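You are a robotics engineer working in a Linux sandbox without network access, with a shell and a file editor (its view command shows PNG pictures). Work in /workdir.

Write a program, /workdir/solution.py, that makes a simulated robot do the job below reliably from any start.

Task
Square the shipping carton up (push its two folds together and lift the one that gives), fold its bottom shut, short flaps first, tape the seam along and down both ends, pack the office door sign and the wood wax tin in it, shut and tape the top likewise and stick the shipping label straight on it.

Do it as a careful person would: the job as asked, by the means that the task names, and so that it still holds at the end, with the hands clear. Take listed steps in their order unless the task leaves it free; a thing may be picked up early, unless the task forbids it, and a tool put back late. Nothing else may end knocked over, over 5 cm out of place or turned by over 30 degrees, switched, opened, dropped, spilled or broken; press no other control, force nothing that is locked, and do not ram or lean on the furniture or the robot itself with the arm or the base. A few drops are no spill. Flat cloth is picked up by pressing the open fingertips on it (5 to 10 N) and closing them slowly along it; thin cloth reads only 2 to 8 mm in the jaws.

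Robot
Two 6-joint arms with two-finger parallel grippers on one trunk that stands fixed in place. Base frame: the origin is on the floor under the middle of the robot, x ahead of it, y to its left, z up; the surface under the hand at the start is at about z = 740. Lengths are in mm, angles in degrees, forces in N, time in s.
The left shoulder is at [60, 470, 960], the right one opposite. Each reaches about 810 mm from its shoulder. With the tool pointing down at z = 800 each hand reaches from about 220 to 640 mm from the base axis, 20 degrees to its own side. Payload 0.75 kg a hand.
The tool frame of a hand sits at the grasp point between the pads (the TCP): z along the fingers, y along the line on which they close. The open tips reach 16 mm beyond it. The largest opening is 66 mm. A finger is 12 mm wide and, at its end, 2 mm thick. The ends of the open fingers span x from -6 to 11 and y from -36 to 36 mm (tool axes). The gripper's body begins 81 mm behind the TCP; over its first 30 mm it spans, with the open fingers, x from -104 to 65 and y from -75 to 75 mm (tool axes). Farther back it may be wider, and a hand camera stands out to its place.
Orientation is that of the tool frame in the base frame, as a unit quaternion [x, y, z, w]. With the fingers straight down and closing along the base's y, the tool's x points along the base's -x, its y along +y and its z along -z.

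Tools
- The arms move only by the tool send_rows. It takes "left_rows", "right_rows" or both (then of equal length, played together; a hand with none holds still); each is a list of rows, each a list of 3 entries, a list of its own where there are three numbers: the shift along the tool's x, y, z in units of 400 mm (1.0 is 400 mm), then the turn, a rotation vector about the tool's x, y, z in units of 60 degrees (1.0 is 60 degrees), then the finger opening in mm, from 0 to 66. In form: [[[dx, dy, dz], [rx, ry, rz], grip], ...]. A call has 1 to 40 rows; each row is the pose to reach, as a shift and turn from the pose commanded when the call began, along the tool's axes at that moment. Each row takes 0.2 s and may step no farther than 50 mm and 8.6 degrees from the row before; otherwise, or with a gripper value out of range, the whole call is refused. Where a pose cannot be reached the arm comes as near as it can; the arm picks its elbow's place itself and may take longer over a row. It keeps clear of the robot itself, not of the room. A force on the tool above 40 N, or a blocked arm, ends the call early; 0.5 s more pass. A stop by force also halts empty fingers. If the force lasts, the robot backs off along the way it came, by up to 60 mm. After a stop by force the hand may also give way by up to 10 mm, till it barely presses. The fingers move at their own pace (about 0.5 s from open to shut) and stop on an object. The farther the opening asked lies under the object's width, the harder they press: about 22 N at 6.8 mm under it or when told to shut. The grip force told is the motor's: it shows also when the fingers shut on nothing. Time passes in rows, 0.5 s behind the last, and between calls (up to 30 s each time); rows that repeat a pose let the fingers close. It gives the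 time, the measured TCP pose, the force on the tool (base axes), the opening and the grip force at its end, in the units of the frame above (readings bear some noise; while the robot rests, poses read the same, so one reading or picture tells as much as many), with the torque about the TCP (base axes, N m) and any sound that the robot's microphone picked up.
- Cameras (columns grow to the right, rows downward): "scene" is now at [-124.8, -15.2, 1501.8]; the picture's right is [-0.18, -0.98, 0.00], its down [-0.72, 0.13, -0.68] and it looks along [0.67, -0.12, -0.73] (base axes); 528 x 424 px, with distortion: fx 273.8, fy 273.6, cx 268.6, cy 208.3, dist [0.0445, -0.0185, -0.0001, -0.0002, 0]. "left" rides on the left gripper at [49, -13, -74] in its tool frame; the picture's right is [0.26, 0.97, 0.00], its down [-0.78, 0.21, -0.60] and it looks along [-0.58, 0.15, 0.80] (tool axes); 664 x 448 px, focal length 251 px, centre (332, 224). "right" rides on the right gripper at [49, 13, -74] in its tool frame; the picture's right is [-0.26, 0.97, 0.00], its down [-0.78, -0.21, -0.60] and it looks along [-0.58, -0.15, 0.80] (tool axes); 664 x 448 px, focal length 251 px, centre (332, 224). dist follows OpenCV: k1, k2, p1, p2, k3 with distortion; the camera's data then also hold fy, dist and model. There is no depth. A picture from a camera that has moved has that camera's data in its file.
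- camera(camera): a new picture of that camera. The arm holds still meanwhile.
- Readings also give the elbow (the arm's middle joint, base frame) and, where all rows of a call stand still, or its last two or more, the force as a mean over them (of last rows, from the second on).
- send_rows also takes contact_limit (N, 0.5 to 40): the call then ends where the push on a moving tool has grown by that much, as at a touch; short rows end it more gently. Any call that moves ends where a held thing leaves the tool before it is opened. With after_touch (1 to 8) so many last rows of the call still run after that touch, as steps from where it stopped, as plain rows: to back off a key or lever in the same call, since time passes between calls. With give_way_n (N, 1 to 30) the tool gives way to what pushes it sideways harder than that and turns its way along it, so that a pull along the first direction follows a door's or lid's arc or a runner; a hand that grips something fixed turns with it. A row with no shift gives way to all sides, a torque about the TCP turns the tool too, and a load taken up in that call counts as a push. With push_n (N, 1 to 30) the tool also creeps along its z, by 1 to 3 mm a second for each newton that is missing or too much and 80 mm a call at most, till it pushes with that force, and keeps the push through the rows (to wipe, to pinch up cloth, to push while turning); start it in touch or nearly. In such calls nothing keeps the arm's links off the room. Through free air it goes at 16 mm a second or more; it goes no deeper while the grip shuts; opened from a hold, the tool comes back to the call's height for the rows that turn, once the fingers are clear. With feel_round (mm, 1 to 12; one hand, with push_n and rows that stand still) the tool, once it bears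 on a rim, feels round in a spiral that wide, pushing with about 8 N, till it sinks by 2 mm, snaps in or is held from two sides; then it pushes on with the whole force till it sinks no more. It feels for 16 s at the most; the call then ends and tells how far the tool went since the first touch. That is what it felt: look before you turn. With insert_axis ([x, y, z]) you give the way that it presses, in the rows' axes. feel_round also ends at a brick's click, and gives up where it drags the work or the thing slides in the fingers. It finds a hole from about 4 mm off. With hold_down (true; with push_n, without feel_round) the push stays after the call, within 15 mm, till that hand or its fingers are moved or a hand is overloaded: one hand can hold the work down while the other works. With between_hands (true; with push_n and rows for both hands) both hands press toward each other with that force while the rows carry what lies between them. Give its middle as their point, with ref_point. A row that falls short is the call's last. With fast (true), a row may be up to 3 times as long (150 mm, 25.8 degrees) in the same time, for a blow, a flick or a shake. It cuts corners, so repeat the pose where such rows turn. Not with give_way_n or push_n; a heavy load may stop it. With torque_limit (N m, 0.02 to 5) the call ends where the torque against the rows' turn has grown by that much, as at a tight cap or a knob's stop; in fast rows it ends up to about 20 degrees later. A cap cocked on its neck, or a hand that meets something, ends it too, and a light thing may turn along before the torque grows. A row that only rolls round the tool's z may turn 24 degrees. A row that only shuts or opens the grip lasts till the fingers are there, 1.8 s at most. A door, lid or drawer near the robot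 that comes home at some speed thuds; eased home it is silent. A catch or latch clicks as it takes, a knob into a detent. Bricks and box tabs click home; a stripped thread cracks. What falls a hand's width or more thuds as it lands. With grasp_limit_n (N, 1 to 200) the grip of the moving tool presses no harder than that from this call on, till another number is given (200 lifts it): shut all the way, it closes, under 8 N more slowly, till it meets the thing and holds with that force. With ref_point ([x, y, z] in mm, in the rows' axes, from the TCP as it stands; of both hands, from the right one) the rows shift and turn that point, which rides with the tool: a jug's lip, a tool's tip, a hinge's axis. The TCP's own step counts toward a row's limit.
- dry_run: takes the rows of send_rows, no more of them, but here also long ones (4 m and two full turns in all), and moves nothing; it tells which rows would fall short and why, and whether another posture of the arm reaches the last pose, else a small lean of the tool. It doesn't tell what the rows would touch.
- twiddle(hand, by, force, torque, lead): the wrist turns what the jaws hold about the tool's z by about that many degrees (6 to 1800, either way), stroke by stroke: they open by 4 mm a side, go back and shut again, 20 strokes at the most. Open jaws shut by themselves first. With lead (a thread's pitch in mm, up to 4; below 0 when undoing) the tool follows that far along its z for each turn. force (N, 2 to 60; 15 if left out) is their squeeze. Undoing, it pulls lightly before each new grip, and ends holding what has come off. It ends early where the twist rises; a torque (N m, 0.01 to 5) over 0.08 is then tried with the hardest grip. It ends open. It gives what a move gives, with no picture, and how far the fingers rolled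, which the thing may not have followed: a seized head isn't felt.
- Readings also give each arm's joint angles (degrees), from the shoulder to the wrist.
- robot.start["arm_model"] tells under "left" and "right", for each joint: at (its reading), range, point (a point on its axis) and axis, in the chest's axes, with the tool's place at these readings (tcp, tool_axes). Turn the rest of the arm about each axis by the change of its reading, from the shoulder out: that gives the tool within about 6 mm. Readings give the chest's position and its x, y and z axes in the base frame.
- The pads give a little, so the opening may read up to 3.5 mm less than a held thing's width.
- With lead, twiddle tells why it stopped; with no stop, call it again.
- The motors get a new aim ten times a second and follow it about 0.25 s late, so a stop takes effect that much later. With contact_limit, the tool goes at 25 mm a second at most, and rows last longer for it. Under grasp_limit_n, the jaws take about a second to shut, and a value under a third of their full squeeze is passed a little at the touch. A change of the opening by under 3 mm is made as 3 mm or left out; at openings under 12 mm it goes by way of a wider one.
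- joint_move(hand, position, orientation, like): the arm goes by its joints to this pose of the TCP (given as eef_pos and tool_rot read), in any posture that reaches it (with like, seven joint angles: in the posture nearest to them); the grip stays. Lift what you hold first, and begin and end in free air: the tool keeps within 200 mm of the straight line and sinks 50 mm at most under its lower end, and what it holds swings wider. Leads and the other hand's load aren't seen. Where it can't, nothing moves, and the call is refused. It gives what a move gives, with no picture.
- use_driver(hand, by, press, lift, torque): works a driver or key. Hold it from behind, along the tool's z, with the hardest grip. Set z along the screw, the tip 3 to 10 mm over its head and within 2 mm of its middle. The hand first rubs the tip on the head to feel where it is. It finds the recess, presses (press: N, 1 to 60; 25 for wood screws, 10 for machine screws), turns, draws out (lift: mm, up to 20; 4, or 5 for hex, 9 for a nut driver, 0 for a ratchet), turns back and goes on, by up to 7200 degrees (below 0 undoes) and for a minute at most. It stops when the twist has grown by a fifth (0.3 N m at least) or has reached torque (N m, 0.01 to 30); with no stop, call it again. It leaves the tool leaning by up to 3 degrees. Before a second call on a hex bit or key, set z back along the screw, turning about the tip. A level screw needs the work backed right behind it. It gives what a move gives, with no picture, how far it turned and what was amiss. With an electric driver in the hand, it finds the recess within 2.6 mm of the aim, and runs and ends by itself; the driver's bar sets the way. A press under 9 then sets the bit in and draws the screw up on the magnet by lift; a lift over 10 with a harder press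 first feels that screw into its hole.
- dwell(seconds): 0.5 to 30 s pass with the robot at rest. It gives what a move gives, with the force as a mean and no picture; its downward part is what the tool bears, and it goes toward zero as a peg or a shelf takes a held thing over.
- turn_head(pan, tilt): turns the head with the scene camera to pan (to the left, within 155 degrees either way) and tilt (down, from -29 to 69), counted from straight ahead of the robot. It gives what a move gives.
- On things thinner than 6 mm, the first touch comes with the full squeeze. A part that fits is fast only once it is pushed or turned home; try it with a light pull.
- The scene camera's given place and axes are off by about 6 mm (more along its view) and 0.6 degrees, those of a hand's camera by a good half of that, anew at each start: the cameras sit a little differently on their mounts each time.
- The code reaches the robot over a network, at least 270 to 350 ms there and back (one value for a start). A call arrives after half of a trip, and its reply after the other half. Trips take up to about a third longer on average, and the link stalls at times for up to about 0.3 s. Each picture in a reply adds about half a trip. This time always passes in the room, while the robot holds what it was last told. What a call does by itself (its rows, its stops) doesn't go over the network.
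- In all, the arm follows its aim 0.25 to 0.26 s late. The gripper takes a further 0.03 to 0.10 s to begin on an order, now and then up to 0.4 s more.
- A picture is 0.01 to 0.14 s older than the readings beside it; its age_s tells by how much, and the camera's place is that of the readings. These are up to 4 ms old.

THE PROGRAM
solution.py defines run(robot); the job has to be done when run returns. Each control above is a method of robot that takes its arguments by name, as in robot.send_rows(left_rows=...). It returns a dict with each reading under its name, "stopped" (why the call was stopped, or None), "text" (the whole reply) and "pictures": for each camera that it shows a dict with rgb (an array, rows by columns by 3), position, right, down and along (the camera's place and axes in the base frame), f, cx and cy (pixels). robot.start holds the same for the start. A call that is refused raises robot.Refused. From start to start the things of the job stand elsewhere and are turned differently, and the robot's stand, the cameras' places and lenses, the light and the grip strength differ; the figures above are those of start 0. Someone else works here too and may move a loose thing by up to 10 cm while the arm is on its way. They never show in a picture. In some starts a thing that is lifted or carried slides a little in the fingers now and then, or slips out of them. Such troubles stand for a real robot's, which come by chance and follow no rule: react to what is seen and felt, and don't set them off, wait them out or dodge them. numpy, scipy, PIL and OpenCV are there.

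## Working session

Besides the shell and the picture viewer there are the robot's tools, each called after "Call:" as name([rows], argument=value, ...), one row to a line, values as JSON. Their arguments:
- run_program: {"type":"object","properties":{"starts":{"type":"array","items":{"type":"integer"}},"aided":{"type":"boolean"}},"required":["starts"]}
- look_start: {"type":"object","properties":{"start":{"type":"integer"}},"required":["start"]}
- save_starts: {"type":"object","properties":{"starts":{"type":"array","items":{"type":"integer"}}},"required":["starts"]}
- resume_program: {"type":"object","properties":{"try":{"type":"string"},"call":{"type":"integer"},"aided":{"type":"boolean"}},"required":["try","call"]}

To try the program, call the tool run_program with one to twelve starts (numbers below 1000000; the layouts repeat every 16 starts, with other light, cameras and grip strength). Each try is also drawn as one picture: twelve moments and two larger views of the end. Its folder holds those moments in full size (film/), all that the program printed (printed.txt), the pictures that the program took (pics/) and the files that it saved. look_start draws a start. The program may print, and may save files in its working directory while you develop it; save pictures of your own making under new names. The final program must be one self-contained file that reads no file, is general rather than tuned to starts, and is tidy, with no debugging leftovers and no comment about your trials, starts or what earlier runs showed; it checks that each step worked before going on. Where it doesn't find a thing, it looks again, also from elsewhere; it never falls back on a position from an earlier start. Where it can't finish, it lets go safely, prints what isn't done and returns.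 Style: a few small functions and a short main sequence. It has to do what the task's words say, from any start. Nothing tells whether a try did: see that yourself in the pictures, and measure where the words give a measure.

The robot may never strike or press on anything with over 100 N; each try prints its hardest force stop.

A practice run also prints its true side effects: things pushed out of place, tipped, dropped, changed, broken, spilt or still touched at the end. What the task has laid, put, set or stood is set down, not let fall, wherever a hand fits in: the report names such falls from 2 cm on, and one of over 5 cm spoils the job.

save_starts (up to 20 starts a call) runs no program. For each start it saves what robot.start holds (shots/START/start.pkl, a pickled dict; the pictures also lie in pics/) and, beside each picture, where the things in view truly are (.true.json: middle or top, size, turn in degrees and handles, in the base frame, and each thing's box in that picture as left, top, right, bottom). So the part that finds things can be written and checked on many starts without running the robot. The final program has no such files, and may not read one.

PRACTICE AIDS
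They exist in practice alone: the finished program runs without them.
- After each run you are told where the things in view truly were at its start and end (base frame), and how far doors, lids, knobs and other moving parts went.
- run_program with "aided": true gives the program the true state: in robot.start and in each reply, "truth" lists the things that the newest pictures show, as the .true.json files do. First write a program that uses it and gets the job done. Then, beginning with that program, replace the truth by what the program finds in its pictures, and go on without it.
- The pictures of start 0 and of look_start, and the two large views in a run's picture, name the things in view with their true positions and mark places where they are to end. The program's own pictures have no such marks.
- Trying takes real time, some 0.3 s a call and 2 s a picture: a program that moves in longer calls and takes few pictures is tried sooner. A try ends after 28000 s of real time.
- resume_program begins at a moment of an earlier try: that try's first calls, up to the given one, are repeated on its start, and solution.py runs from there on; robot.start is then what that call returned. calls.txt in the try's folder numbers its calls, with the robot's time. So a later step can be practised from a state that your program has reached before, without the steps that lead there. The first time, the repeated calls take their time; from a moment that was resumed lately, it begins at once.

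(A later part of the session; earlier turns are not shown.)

```bash
cd /workdir; ls; ls dev; wc -l dev/core.py dev/motion.py dev/vision.py dev/bench.py dev/job.py; cat dev/job.py
```

```text
dev
pics
runs
shots
solution.py
start0
a.py
bench.py
c1.py
c2.py
c3.py
c4.py
c5.py
c6.py
c7.py
cal.py
cal2.py
core.py
dbg.py
e.py
e1.py
e2.py
e3.py
e4.py
e5.py
e6.py
e7.py
e8.py
edges.json
fake.py
fk.sh
fr.py
fr2.py
fr3.py
fr4.py
fr5.py
g1.py
g2.py
g3.py
job.py
l.sh
lay.py
layouts.json
ld.py
lib0.py
lib1.py
log.sh
m1.py
m2.py
m3.py
mk.py
mont.py
motion.py
off.py
old
ov.py
p.sh
parts.txt
s.sh
show.py
sq.sh
sub.py
t.sh
t1.py
t2.py
t3.py
t4.py
t5.py
t6.py
v.sh
vision.py
vt.py
x1.py
  185 dev/core.py
  221 dev/motion.py
  287 dev/vision.py
  210 dev/bench.py
  689 dev/job.py
 1592 total


# ---------------------------------------------------------------- the sign and the tin

def grasp_place(bench, thing, place):
    """The thing's place, turned the way the left hand best takes it."""
    away = heading(place.o - SHOULDER['left'])
    if thing is bench.sign:
        return Pose(*place.o[:2], away + wrap(place.yaw - away, 180))
    return max((Pose(*place.o[:2], away + turn) for turn in range(-75, 76, 15)), key=lambda p: min(grasp_ease(p), 10) / 2
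               + min(p.gap(bench.obstacles(thing), -15, 15, -45, 45), 15) - abs(p.yaw - away) / 30)


def pick_up(bot, bench, thing):
    def grasp(place, back, z):
        place = grasp_place(bench, thing, place)
        return reaching('left', place(-back, 0, z), grasp_axes(place), 66, 0)

    place = thing.place = grasp_place(bench, thing, bench.close_in(thing, lambda place: grasp(place, 35, 125)))
    thing.axes = rot(Z, -place.yaw) @ grasp(place, 0, 21)[1]
    bot.move(left=thing.carried(place, 34))
    bot.settle('left')
    bot.move(left=thing.carried(place, 0), step=10)
    thing.take(bot)
    bot.move(left=thing.carried(place, 60), step=15)


def set_down(bot, thing, place):
    bot.move(left=thing.carried(place, 24), step=20)
    bot.settle('left', tolerance=3, tries=1)
    bot.move(left=thing.carried(place, -3), step=6)
    thing.let_go(bot, 66)
    thing.place = place
    bot.move(left=thing.carried(place, 105))


def make_room(bot, bench):
    """Moves the sign and the tin aside, out of the room that the work on the carton takes."""
    for thing in sorted((bench.sign, bench.tin), key=lambda thing: -bench.find(thing).o[1]):
        if thing.outline()[:, 1].min() < 245:
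            spot = bench.free_spot(thing)
            pick_up(bot, bench, thing)
            way = np.linspace(thing.place.o, spot.o, 12)
            height = 60 if bench.label.place.gap(way, *bench.label.bounds) > 90 else 120
            bot.move(left=[thing.carried(thing.place, height), thing.carried(spot, height)], step=25)
            set_down(bot, thing, spot)
            check(bench.find(thing).near(spot, 30, 91), 'the %s is not where it was put' % thing.name)


def pack(bot, bench, thing, side):
    """Sets a thing down in the carton, on that side of its middle line."""
    box = bench.carton((upright, SPREAD))
    place = thing.sight(bench.view, thing.region, 290, thing.turns)
    if (not place or box.gap([place.o], -110, 110, -75, 75) < 0) and bench.holds(thing):
        return
    bench.find(thing)
    pick_up(bot, bench, thing)

    def at(v, z, tilt):
        return box(3, v * side, z), rot(box.u, tilt * side) @ rot(Z, box.yaw) @ thing.axes

    bot.move(left=thing.carried(thing.place, 225))
    bench.hover(left=at(0, 140, 0))
    bot.move(left=at(0, 20, 0))
    bot.settle('left', tolerance=3, tries=2)
    bot.move(left=[at(14, -15, 8), at(31, -45, 16), at(31, -77, 16)], step=7, turn=3)
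    check(box.local(bot.left.pose[0])[2] < -58, 'the %s does not go down into the carton' % thing.name)
    thing.let_go(bot, thing.width + 9)
    bot.move(left=[at(24, -35, 16), at(0, 20, 0), at(0, 140, 0)], step=12, turn=4)
    thing.place = None
    check(bench.holds(thing), 'the %s is not in the carton' % thing.name)


# ---------------------------------------------------------------- opening the carton

def opening_axes(flat):
    return {hand: rot(flat.v, 33 * MIRROR[hand]) @ frame(-Z, -flat.u) for hand in HANDS}


def opening_room(flat, things, edge):
    """The least clearance that opening the carton has where it lies."""
    axes = opening_axes(flat)
    reach = [spare_reach(h, flat(u, -25, z) - TIP * axes[h][:, 2], axes[h])
             for h, u, z in (('left', -128, 0), ('right', 284, 0), ('right', -20, 75))]
    return min(flat.gap(things, -215, 260, -127, 127), flat.gap(things, -260, -128, -90, 80),
               flat.gap(things, 260, 410, -100, 0), min(flat(-215, -127)[0], flat(260, -127)[0]) - PLATE + 15,
               min(flat(-140, -35)[0], flat(290, -35)[0]) - edge - 5, flat(-40)[1] + 175, *reach)


def opening_place(flat, things, edge):
    """A place near the flat carton's own with room to open it."""
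    def merit(place):
        sweep = flat.toward(place, .5).gap(things, -110, 260, -127, 127)
        return min(opening_room(place, things, edge), 35) + min(sweep, 0) - norm(place(75) - flat(75)) / 40 \
            - abs(place.yaw - flat.yaw) / 8

    return max((Pose(x, y, yaw) for x in range(310, int(edge) + 140, 10) for y in range(-260, 30, 10)
                for yaw in range(-105, -69, 5)), key=merit)


def drag(bot, bench, goal):
    """Slides the flat carton under the open fingertips. It only turns on the way, so a short way takes a detour."""
    flat = bench.box
    detour = X * np.clip(2 * abs(goal.yaw - flat.yaw) - norm(goal(75) - flat(75)) / 2, 0, 40)
    places = [flat.toward(goal, t) for t in np.linspace(0, 1, 9)]
    points = [place(75) + detour * (1 - abs(k - 4) / 4) for k, place in enumerate(places)]

    def at(k, z, pull=0):
        force = unit(points[k] - points[k - 1] + Z) * pull
        return reaching('right', points[k] + Z * z, frame(-Z, -places[k].u), 66, force=force)

    bench.hover(right=at(0, 110))
    bot.move(right=at(0, 35), step=15)
    bot.settle('right', tolerance=3, tries=2)
    bot.move(right=at(0, 16), step=10)
    bot.move(right=(None,), hold=7, push_n=19)
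    bot.move(right=[at(k, 16, 9) for k in range(1, 9)] + [at(8, 16)], step=12, turn=3, hold=2, push_n=19)
    bot.move(right=[at(8, 30), at(8, 90)], step=15)
    bench.box = goal


def press_down(bot, hand, force, path):
    """Follows a path while the hand bears down with that force."""
    bot.push_on(**{hand: path}, step=5, hold=1, push_n=force, insert_axis=list(bot.arms[hand].sent[1].T @ -Z))


def square_up(bot, bench):
    """Pushes the folds together, lifts the right one and bends the tube past square, since it springs back.

    With its rear finger on the table, the right hand meets the fold between its two layers, where it gives best.
    """
    flat, right = bench.box, bot.right
    u, axes = flat.u, opening_axes(flat)

    def stop(at, z, lean=0):
        return reaching('left', flat(at, -25, z), rot(flat.v, -lean) @ axes['left'], 0)

    def fold(tip, push=0):
        return reaching('right', tip, axes['right'], 14, force=-u * push)

    def arc(angles, push, radius=150):
        return [fold(hinge + u * (radius * cos(a) - 4) + Z * radius * sin(a), push) for a in angles]

    bench.hover(left=stop(-126, 90), right=fold(flat(282, -25, 90)))
    bot.move(left=stop(-126, 20), right=fold(flat(282, -25, 24)))
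    bot.settle(*HANDS, tolerance=2.5, tries=2)
    press_down(bot, 'left', 5, [stop(-126, 2)] * 5 + [stop(-108, 2)])
    press_down(bot, 'right', 3, [fold(flat(282, -25, 6))] * 5 + [fold(flat(264, -25, 6), push) for push in (0, 18)])
    hinge = V(*(right.tip - u * 150)[:2], TABLE + 4)
    bot.push_on(right=arc([12], 17), step=3)
    bot.push_on(right=arc([15], 15) + arc([20], 13) + arc([25], 10), step=6)
    bot.push_on(left=stop(-110, 5, 12), right=arc((35, 45, 55, 65), 6), step=8)
    bot.push_on(right=arc((75, 82, 89), 2, 148), step=6)
    press_down(bot, 'right', 12, [(None,)] * 6)
    bot.push_on(left=[stop(-130, 14, 12), stop(-180, 70, 12), stop(-310, 230, 12)], step=12)
    bot.push_on(right=arc(range(93, 130, 3), 2, 147), step=8, hold=8)
    bot.push_on(right=arc(range(120, 84, -5), 0), step=10)
    bot.push_on(right=(right.aim[0] - right.aim[1][:, 2] * 40, None, 24), step=6)
    bot.push_on(right=(right.aim[0] + Z * 60,))


def stand_up(bot, bench):
    """Pinches the upper long flap at the near end and lets the carton hang from it, that end up."""
    shift, rise = 75 * cos(bench.state[0]), 75 * sin(bench.state[0])
    tube, goal = Pose(*bench.box(shift)[:2], bench.box.yaw), bench.site

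    def path(flip, spin):
        def at(t, up=0, back=0, grip=0):
            axes = rot(Z, tube.yaw + spin * t) @ rot(X, -90 * min(1, t / .65))
            centre = tube.toward(goal, t)(0, 0, np.interp(t, (0, .2, .55, .8, 1), (rise + 2, 150, 172, 150, 140)))
            p = centre + axes @ (V(shift, -50, rise) + rot(X, -np.interp(t, (0, .1), (8, 15))) @ V(0, -66, 0))
            z = axes @ rot(X, -np.interp(t, (0, .2), (25, 15))) @ Y
            return p + Z * up - z * back, frame(z, np.cross(axes[:, 0], z) * flip), grip

        return [at(0, 70, 70, 60), at(0, -4, 50, 60), at(0, -4, 0, 60), at(0, 4)] + [at(t / 15) for t in range(1, 16)]

    turn = wrap(goal.yaw - tube.yaw, 180)
    ways = [(hand, path(flip, turn + more)) for hand in HANDS for flip in (1, -1) for more in (0, -180, 180)]
    ways.sort(key=lambda option: -ease(*option))
    hand, way = next((option for option in ways[:4] if bot.can_follow(*option)), ways[0])
    arm = bot.arms[hand]
    bench.hover(**{hand: way[0]})
    bot.move(**{hand: way[1]})
    bot.settle(hand, tolerance=3, tries=2)
    bot.move(**{hand: way[2]}, step=12)
    bot.move(**{hand: way[3]}, hold=3)
    check(arm.width > 1.5, 'the flap was missed')
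    bot.move(**{hand: way[4:]}, step=20, turn=5)
    p, R = arm.aim
    plumb = rot(np.cross(R[:, 2], -Z), 12) @ R
    bot.move(**{hand: (p - Z * (14 - arm.miss()[2]) + (R - plumb)[:, 2] * 66, plumb)}, step=4, turn=2)
    bot.grip(**{hand: 40})
    bot.move(**{hand: (arm.aim[0] + Z * 70,)})
    bench.box = goal


def erect(bot, bench):
    """Opens the flat carton and stands it on its top flaps."""
    for patience in range(8):
        flat = bench.carton(*LYING, *ERECT)
        if bench.shape is inverted:
            return
        if bench.state[0] > 30:
            stand_up(bot, bench)
            continue
        things = bench.obstacles()
        goal, room = opening_place(flat, things, bench.edge), opening_room(flat, things, bench.edge)
        if room < min(15, opening_room(goal, things, bench.edge) - 14) - 5 * patience:
            drag(bot, bench, goal)
        else:
            square_up(bot, bench)
    raise Trouble('the carton does not stand up')


# ---------------------------------------------------------------- moving the carton

def carry(bot, bench, goal, bends=()):
    """Takes the open carton to the goal by its short flaps, and there shears it through these angles."""
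    box, shear, goal = bench.box, bench.state[0], goal.at(bench.box.o[2])

    def at(hand, flip, place, angle, z, grip=0):
        wall = bearing(place.yaw + angle) * MIRROR[hand]
        return reaching(hand, place(111 * MIRROR[hand], 0, z) - wall * 45, frame(-Z, np.cross(wall, Z) * flip), grip, 0)

    lifted = [(box.toward(goal, t), shear + (90 - shear) * t, 60) for t in (0, .25, .5, .75, 1)]
    lifted += [(goal, angle, 57) for angle in bends]
    flips = {h: max((1, -1), key=lambda flip: ease(h, [at(h, flip, *s) for s in lifted])) for h in HANDS}

    def both(*station):
        return {h: at(h, flips[h], *station) for h in HANDS}

    bench.hover(**both(box, shear, 120, 56))
    bot.move(**both(box, shear, 46, 56))
    bot.settle(*HANDS, tolerance=4, tries=1)
    bot.grip(left=0, right=0, hold=3)
    check(min(bot.left.width, bot.right.width) > 1.5, 'a short flap was missed')
    bot.move(**together(*[both(*station) for station in lifted]), step=10, turn=4)
    bot.move(**both(goal, 90, 42), step=5)
    bot.grip(left=40, right=40)
    bot.move(**both(goal, 90, 125, 40))
    bench.box = goal


def swivel(bot, bench, goal):
    """Slides and turns the standing carton on the table, with the open fingers astride two opposite corners."""
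    def at(place, gap):
        out = bearing(place.yaw - 45)
        return {h: reaching(h, place(114 * m, -79 * m) + out * m * (gap - 28),
                            frame(-out * m * cos(72) - Z * sin(72), np.cross(out, Z) * m), 66) for h, m in MIRROR.items()}

    start = bench.box.raised(-72 if bench.shape is inverted and bench.state[1] > 75 else -12)
    goal = goal.at(start.o[2])
    bench.hover(**at(start.raised(140), 45))
    bot.move(**at(start.raised(5), 30))
    bot.settle(*HANDS, tolerance=4, tries=2)
    bot.move(**together(*[at(start.toward(goal, t / 6), -1) for t in range(7)]), step=8, turn=3)
    bot.move(**together(at(goal, 35), at(goal.raised(140), 55)), step=15)
    bench.box = goal


def bring(bot, bench, goal, shape, *states):
    """Gets the standing carton, in one of these states, square and to the goal. Gives the middle of its top."""
    for tolerance in 22, 25, 30, 35:
        box = bench.carton(*[(shape, state) for state in states])
        square, tube = bench.state[0] > 80, shape is inverted and max(bench.state[2::2]) < 30
        if square and box.near(goal, tolerance, 13 if tube else tolerance / 3):
            return box
        if tube:
            carry(bot, bench, goal, () if square else [*range(100, 161, 10), *[160] * 12, *range(150, 89, -10)])
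        else:
            swivel(bot, bench, goal)
    raise Trouble('the carton does not stand square in its place')


def make_square(bot, bench):
    bring(bot, bench, bench.site, inverted, SKEW, OPEN)


def clamp(place, roll, lean, gap, squeeze=0):
    """Both hands' poses with the open fingertips at the carton's end walls, rolled about its length."""
    poses = {}
    for hand in HANDS:
        out, y = place.u * MIRROR[hand], rot(place.u, roll) @ place.v * MIRROR[hand]
        z, tip = -out * cos(lean) - Z * sin(lean), place.o + out * (114 + gap)
        R = frame(z - y * (y @ z), y)
        poses[hand] = *loaded(hand, tip - TIP * R[:, 2], R, (-out * squeeze, tip)), 66
    return poses


def roll_over(bot, bench, goal):
    """Takes the carton between both hands and sets it on its taped bottom. The tips only hold square to a wall."""
    start, high, goal = bench.box.raised(-70), goal.at(TABLE + 175), goal.at(TABLE + 70)
    bench.hover(**clamp(start.raised(90), -25, 20, 60))
    bot.move(**clamp(start.raised(8), -25, 7, 20))
    bot.settle(*HANDS, tolerance=3, tries=2)
    bot.move(**together(clamp(start, -25, 7, 0), clamp(start, -25, 7, 0, 11)), step=6, hold=1)
    bot.move(**together(clamp(start.raised(40), -25, 7, 0, 11), clamp(high, -25, 7, 0, 11)), step=15, turn=4)
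    bot.move(**together(*[clamp(high, roll, 7, 0, 11) for roll in range(-15, 156, 10)]), turn=5)
    bot.move(**clamp(goal.raised(25), 155, 7, 0, 11), step=15)
    bot.move(**clamp(goal.raised(-14), 155, 7, 0, 11), step=4)
    bot.move(**together(clamp(goal, 155, 7, 0), clamp(goal.raised(8), 155, 7, 25)), step=8)
< truncated lines 382-415 >
...shape):
    """Bends the long flaps outward, so that a hand fits in between."""
    box = bench.carton((shape, OPEN), (shape, SPREAD))
    bench.hover(**on_long_flaps(box, 8, -1, 140))
    bot.move(**on_long_flaps(box, 18, -1, 55))
    bot.settle(*HANDS, tolerance=4, tries=1)
    bot.move(**together(*[on_long_flaps(box, a, -1, 55, 3) for a in (-5, -20, -32)]), step=8, hold=8)
    bot.move(**together(*[on_long_flaps(box, a, -1, r) for a, r in ((-10, 58), (5, 80), (0, 170))]), step=15)


def fold_short_flap(bot, bench, hand, other):
    """Folds the short flap on the hand's side far past level and holds it there, since it springs back.

    The other hand holds a long flap. The push starts close to that one, or the tube would go out of square.
    """
    box, out = bench.box, MIRROR[hand]

    def hold(height, grip):
        axes = rot(box.u, -10 * out) @ leaning(box, other, 15)
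        return reaching(other, box(-70 * out, 85 * out, 44) - axes[:, 2] * height, axes, grip, 0)

    def at(u, v, z, lean=0, push=0):
        return reaching(hand, box(u * out, v * out, z - 8), leaning(box, hand, lean), 0, force=-box.u * out * push)

    arc = [at(112 - radius * sin(a) + 7 * cos(a), v, radius * cos(a) + 4 * sin(a), 13 - a / 8, push) for a, radius, v, push
           in ((0, 58, 56, 2), (30, 58, 56, 4), (50, 56, 46, 3), (70, 52, 25, 1), (88, 46, 4, 0))]
    bench.hover(**{hand: at(146, 56, 130, 12), other: hold(85, 48)})
    bot.move(**{hand: at(146, 56, 62, 12), other: hold(0, 48)})
    bot.settle(*HANDS, tolerance=4, tries=2)
    bot.grip(**{other: 0}, hold=3)
    check(bot.arms[other].width > 1.5, 'the long flap was missed')
    bot.move(**{hand: arc + [at(72, 0, -10), at(76, 0, -30), at(83, 0, -43, -3, -4)]}, step=8)
    bot.call('dwell', seconds=9)
    depth = -box.local(bot.arms[hand].tip)[2]
    P_('   depth', depth)
    bot.move(**{hand: [at(78, 0, -30), at(80, 0, 60), at(100, 0, 140, 12)]}, step=20)
    bot.grip(**{other: 40})
    bot.move(**{other: hold(100, 40)})
    check(depth > 38, 'a short flap does not go down')


def fold_short_flaps(bot, bench, shape):
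    for hands, states in (HANDS[::-1], (SKEW, SPREAD, HALF, FOLDED)), (HANDS, (HALF, FOLDED)):
        bring(bot, bench, bench.site, shape, *states)
        fold_short_flap(bot, bench, *hands)
    bench.carton((shape, SPREAD), (shape, HALF), (shape, FOLDED))
    check(min(bench.state[2::2]) > 60, 'the short flaps have sprung back')


def shut_long_flaps(bot, bench):
    """Folds both long flaps down and leaves the left hand pressing on both, astride the seam."""
    box = bench.box
    bench.hover(**on_long_flaps(box, -20, 1, 135))
    bot.move(**together(on_long_flaps(box, -35, 1, 105), on_long_flaps(box, -46, 1, 70)))
    bot.settle(*HANDS, tolerance=4, tries=1)
    folding = (-20, 2), (0, 4), (20, 6), (40, 6), (60, 6), (80, 4), (102, 0)
    bot.move(**together(*[on_long_flaps(box, a, 1, push=push) for a, push in folding]), step=7, hold=2)
    R = leaning(box, 'left', 38)
    bot.move(left=[reaching('left', box(-42, 20, 6), R), reaching('left', box(-55, 0, 6), R, 44)], step=6, hold=1)
    bot.settle('left', tolerance=3, tries=2)
    bot.move(left=reaching('left', box(-55, 0, -3), R, force=-Z * 14), step=6)
    bot.move(right=reaching('right', box(90, -30, 120), leaning(box, 'right', 38)))
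    bot.rest('right')


# ---------------------------------------------------------------- the tape gun

ROLLER = V(141.5, -50.5, 0)


def gun_grip(x):
    """The tool's axes and point in the gun's frame, from the gun's pitch, three shifts, twist and roll in the jaws."""
    return turn_by((x[5], 0, x[4])).T @ rot(Y, -x[0]) @ frame(-Z, -Y), V(x[1], x[3] - 17, x[2])


def gun_pose(origin, axes, grip):
    """The tool's pose that puts the held gun's frame there."""
    R, p = gun_grip(grip)
    return origin + axes @ p, axes @ R


def sight_grip(bot, bench):
    """Sees how the gun lies in the jaws, since it droops and may slide."""
    p, R = bot.right.pose

    def held(parts):
        return lambda x: [p + (part - gun_grip(x)[1]) @ gun_grip(x)[0] @ R.T for part in parts]

    grip, _ = bot.view('right').fit('red', held(GUN_RED), bench.grip, (12, 8, 8, 1.5, 5, 2), (60, 40, 25, 12, 6, 3))
    bench.grip, count = bot.view('scene').fit('gun', held(GUN_BODY), grip, (3, 3, 3, 3, 2, 2), (5, 3, 2, 2))
    check(count > 20, 'the tape gun is not to be seen in the hand')


def take_gun(bot, bench):
    def at(place, z):
        return *gun_pose(place(0, 0, 29 + z), rot(Z, place.yaw), (33, -43.4, -6, 0, 0, 0)), 60

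    gun = bench.gun
    bench.find(gun, bot.view('scene'))
    place = bench.close_in(gun, lambda place: at(place, 110))
    bot.move(right=at(place, 38))
    bot.settle('right')
    bot.move(right=at(place, 0), step=10)
    gun.take(bot)
    gun.home, bench.grip = gun.home or place, V(40, -43.4, -2, 0, 0, 0)
    bot.move(right=[at(place, 60)[:2], at(place, 280)[:2]], step=15)


def return_gun(bot, bench):
    def at(z):
        return gun_pose(bench.gun.home(0, 0, 29 + z), rot(Z, bench.gun.home.yaw), bench.grip)

    bot.fly(right=at(280))
    bot.move(right=at(90), step=20)
    sight_grip(bot, bench)
    bot.move(right=at(30), step=10)
    bot.settle('right', tolerance=4, tries=2)
    press_down(bot, 'right', 4, [at(14)] * 9)
    bench.gun.let_go(bot, 60)
    bench.gun.place = bench.gun.home
    bot.move(right=(bot.right.aim[0] + Z * 130,))


def tidy_gun(bot, bench):
    """Puts the gun back in its place, if it has come to lie elsewhere."""
    if not bench.find(bench.gun).near(bench.gun.home, 30, 15):
        take_gun(bot, bench)
        return_gun(bot, bench)
        check(bench.find(bench.gun).near(bench.gun.home, 30, 15), 'the tape gun is out of place')


class Taper:
    """Leads the gun's roller along the carton's seam."""

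    def __init__(self, bot, bench):
        self.bot, self.bench, self.bias = bot, bench, np.zeros(3)

    def pose(self, u, z, slope, along=0, up=0):
        """The tool's pose with the roller at (u, z), pushing with (along, up), and the gun rising at that slope."""
        box = self.bench.box
        x, y = box.u * cos(slope) - Z * sin(slope), box.u * sin(slope) + Z * cos(slope)
        axes, roller = np.column_stack([x, y, np.cross(x, y)]), box(u, 0, z)
        p, R = gun_pose(roller - axes @ ROLLER, axes, self.bench.grip)
        p, R = loaded('right', p, R, (box.u * along + Z * up, roller), (Z * 5, p + (roller - p) * .42))
        return p + box(*self.bias) - box.o, R

    def roller(self):
        (p, R), (axes, point) = self.bot.right.pose, gun_grip(self.bench.grip)
        return self.bench.box.local(p + R @ axes.T @ (ROLLER - point))

    def go(self, u, z, *how, fix=(0, .7, 0), step=6, turn=3, hold=0):
        """Moves on, and takes that share of the roller's miss out of the later moves."""
        self.bot.push_on(right=self.pose(u, z, *how), step=step, turn=turn, hold=hold)
        check(self.bench.gun.still_held(self.bot), 'the tape gun has slipped from the hand')
        self.bias -= (self.roller() - V(u, 0, z)) * V(*fix)
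        return self.roller()


def hold_aside(bot, box):
    """Moves the left hand off the seam, to hold the carton down by the far flap."""
    R, p = frame(-Z + bearing(box.yaw - 65), -bearing(box.yaw + 25)), bot.left.pose[0]
    bot.move(left=[(p + Z * 40,), (p + Z * 60 - box.u * 40 + box.v * 100,)], step=20)
    bot.fly(left=reaching('left', box(0, 62, 50), R, 0))
    bot.move(left=reaching('left', box(0, 54, 14), R))
    bot.settle('left', tolerance=3, tries=1)
    bot.move(left=reaching('left', box(0, 54, -3), R, force=-Z * 14), step=6)


def lay_tape(bot, bench):
    """Rolls the tape up the far end wall, along the seam and down the near end wall, and tears it off there.

    The gun twists in the jaws under load, so the edges are found by touch: the roller springs on where a face ends.
    """
    gun = Taper(bot, bench)
    bot.fly(right=gun.pose(200, 60, 100))
    sight_grip(bot, bench)
    gun.go(155, -38, 135, fix=(.5, .8, .8), step=20, turn=6)
    bot.heard = ''
    gun.go(122, -38, 135, -7, fix=(0, .7, .5), hold=1)
    gun.go(122, -20, 131, -7)
    wall = gun.go(122, 0, 126, -7)[0]
    check('rip' in bot.heard, 'the tape does not take')
    for z in range(12, 45, 8):
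        if gun.go(122, z, 126, -7)[0] < wall - 12:
            break
    gun.bias, top = gun.bias * V(1, 1, 0) + V(wall - 112, 0, 0), 6
    for u, slope in (80, 108), (40, 80):
        top = gun.go(u, top, slope, 0, -5)[2]
    hold_aside(bot, bench.box)
    for u, slope in (0, 75), (-45, 68), (-80, 56), (-105, 43):
        top = gun.go(u, top, slope, 0, -5)[2]
    for u in range(-118, -160, -10):
        low = gun.go(u, top, 42, 0, -5)[2]
        if low < top - 10:
            break
    gun.go(u, low - 4, 35)
    for z in np.linspace(low - 6, -55, 3):
        gun.go(-124, z, 29, 7)
    bot.move(right=[gun.pose(*s) for s in ((-150, -55, 28), (-175, -45, 40), (-170, 10, 55), (-120, 70, 70))], step=15)
    bot.move(left=(bot.left.pose[0] + Z * 90,))


def tape_shut(bot, bench, shape):
    """Folds the long flaps of the carton's upper end shut and tapes them."""
    bring(bot, bench, bench.site, shape, FOLDED, AJAR, SHUT)
    if bench.taped() == 1:
        return
    shut_long_flaps(bot, bench)
    bench.carton((shape, SHUT), clear=False)
    check(bench.lies_shut(), 'the long flaps are not shut')
    take_gun(bot, bench)
    lay_tape(bot, bench)
    return_gun(bot, bench)
    bench.carton((shape, SHUT))
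    check(bench.taped() == 1, 'the tape does not cover the seam')


# ---------------------------------------------------------------- the label

def label_grasp(label, style, back=0, up=0, pitch=20):
    """The left hand's pose at a label's near end: the fingers nearly level, askew by the style's angle, either way up."""
    askew, flip = style
    way = bearing(label.yaw + askew)
    return reaching('left', label(-43, -.47 * askew, up) - way * back, rot(label.v, pitch) @ frame(way, Z * flip))[:2]


def take_label(bot, bench, spot):
    """Pinches the end of the label that stands out from the feeder, and peels the label off."""
    def merit(style):
        poses = [label_grasp(place, style, *how) for place in (label, spot) for how in ((45, 90), (40, 0), (0, 0))]
        return min(ease('left', poses), 12) - abs(style[0]) / 10

    label = bench.find(bench.label).raised(75)
    style = bench.label.style = max(((askew, flip) for askew in range(-45, 46, 15) for flip in (-1, 1)), key=merit)
    P_(style, merit(style))
    bench.glance('left', label.o)
    bot.fly(left=(*label_grasp(label, style, 45, 60), 30))
    bot.view('left')
    bot.move(left=label_grasp(label, style, 40))
    bot.settle('left')
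    bot.move(left=label_grasp(label, style), step=8)
    bot.settle('left', tries=2)
    bot.grip(left=0, hold=3)
    bot.move(left=[label_grasp(label, style, back, up) for back, up in ((0, 15), (5, 40), (30, 90), (30, 150))], step=6)
    bot.view('left')
    bench.label.held = True
    bot.view('scene')


def stick_label(bot, bench):
    """Lays the label's far end on the carton, presses it on, lets go of the near end and presses that on too."""
    box = bring(bot, bench, bench.site, upright, SHUT)
    spot = Pose(*box(-8, 32)[:2], box.yaw, box.o[2])
    if not bench.label.held:
        take_label(bot, bench, spot)

    def held(up, pitch, back=0):
        sag = 100 - np.sqrt(100 ** 2 - min(up, 60) ** 2)
        return label_grasp(Pose(*spot(sag)[:2], spot.yaw, spot.o[2]), bench.label.style, back, up, pitch)

    def tap(u):
        R = leaning(box, 'right', 10)
        bot.move(right=reaching('right', spot(u, 0, 22), R))
        bot.move(right=reaching('right', spot(u), R, force=-Z * 7), step=6, hold=1)
        bot.move(right=reaching('right', spot(u, 0, 22), R), step=10)

    bench.hover(left=held(130, 15))
    bot.move(left=held(75, 15))
    bot.settle('left')
    bot.view('scene'); bot.view('left')
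    bot.move(left=[held(45, 15), held(25, 20), held(5, 26)], step=6)
    bot.view('scene'); bot.view('left')
    bot.fly(right=reaching('right', spot(45, 0, 80), leaning(box, 'right', 10), 0))
    for u in (45, 15, -15):
        tap(u)
    bot.view('scene')
    bot.grip(left=12)
    bench.label.held = False
    bot.move(left=[held(8, 26, 30), held(70, 26, 80)], step=8)
    tap(-45)
    bot.move(right=(bot.right.aim[0] + Z * 80,))
    bench.carton((upright, SHUT))
    bench.glance('left', spot.o)


# ---------------------------------------------------------------- the job

TRIES = 4


def back_off(bot, bench, hand):
    """Lets go of the carton, and takes the hand up and out of the work."""
    arm = bot.arms[hand]
    if not any(thing.hand == hand and thing.still_held(bot) for thing in bench.things):
        bot.push_on(**{hand: (None, None, max(arm.grip, 30))}, hold=2)
    p, R = arm.aim
    p = p - R[:, 2] * 30
    bot.push_on(**{hand: [(p + Z * 10,), reaching(hand, V(*p[:2], max(p[2], 1030)), R, ahead=0)]}, step=15)


def withdraw(bot, bench):
    """Gets both hands clear, and sets down what they hold."""
    try:
        for hand in HANDS:
            back_off(bot, bench, hand)
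        if bench.gun.held:
            return_gun(bot, bench)
        for thing in bench.sign, bench.tin:
            if thing.held:
                bot.fly(left=thing.carried(thing.place, 260))
                set_down(bot, thing, thing.place)
        bot.rest()
    except Trouble as trouble:
        print('On the way out:', trouble)


def persist(bot, bench, step, *args):
    """Tries a step a few times, each time from a fresh look. True if it worked."""
    for _ in range(TRIES):
        try:
            step(bot, bench, *args)
            return True
        except Trouble as trouble:
            print('Trouble:', trouble)
            withdraw(bot, bench)
    return False


def plan(bench):
    return [('calibrate the arms and cameras', calibrate),
            ('find the things', survey),
            ('make room', make_room),
            ('open the carton', erect),
            ('square it up', make_square),
            ('spread its long bottom flaps', spread_flaps, inverted),
            ('fold its short bottom flaps', fold_short_flaps, inverted),
            ('shut and tape the bottom', tape_shut, inverted),
            ('put the tape gun back', tidy_gun),
            ('turn the carton over', turn_over),
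            ('spread its long top flaps', spread_flaps, upright),
            ('pack the door sign', pack, bench.sign, 1),
            ('pack the wax tin', pack, bench.tin, -1),
            ('fold the short top flaps', fold_short_flaps, upright),
            ('shut and tape the top', tape_shut, upright),
            ('put the tape gun back again', tidy_gun),
            ('stick the label on', stick_label)]


def run(robot):
    bot = Bot(robot)
    bench = Bench(bot)
    steps = plan(bench)
    while steps and persist(bot, bench, *steps[0][1:]):
        steps.pop(0)
    print('Not done: ' + ', '.join(step[0] for step in steps) if steps else 'Done.')
```

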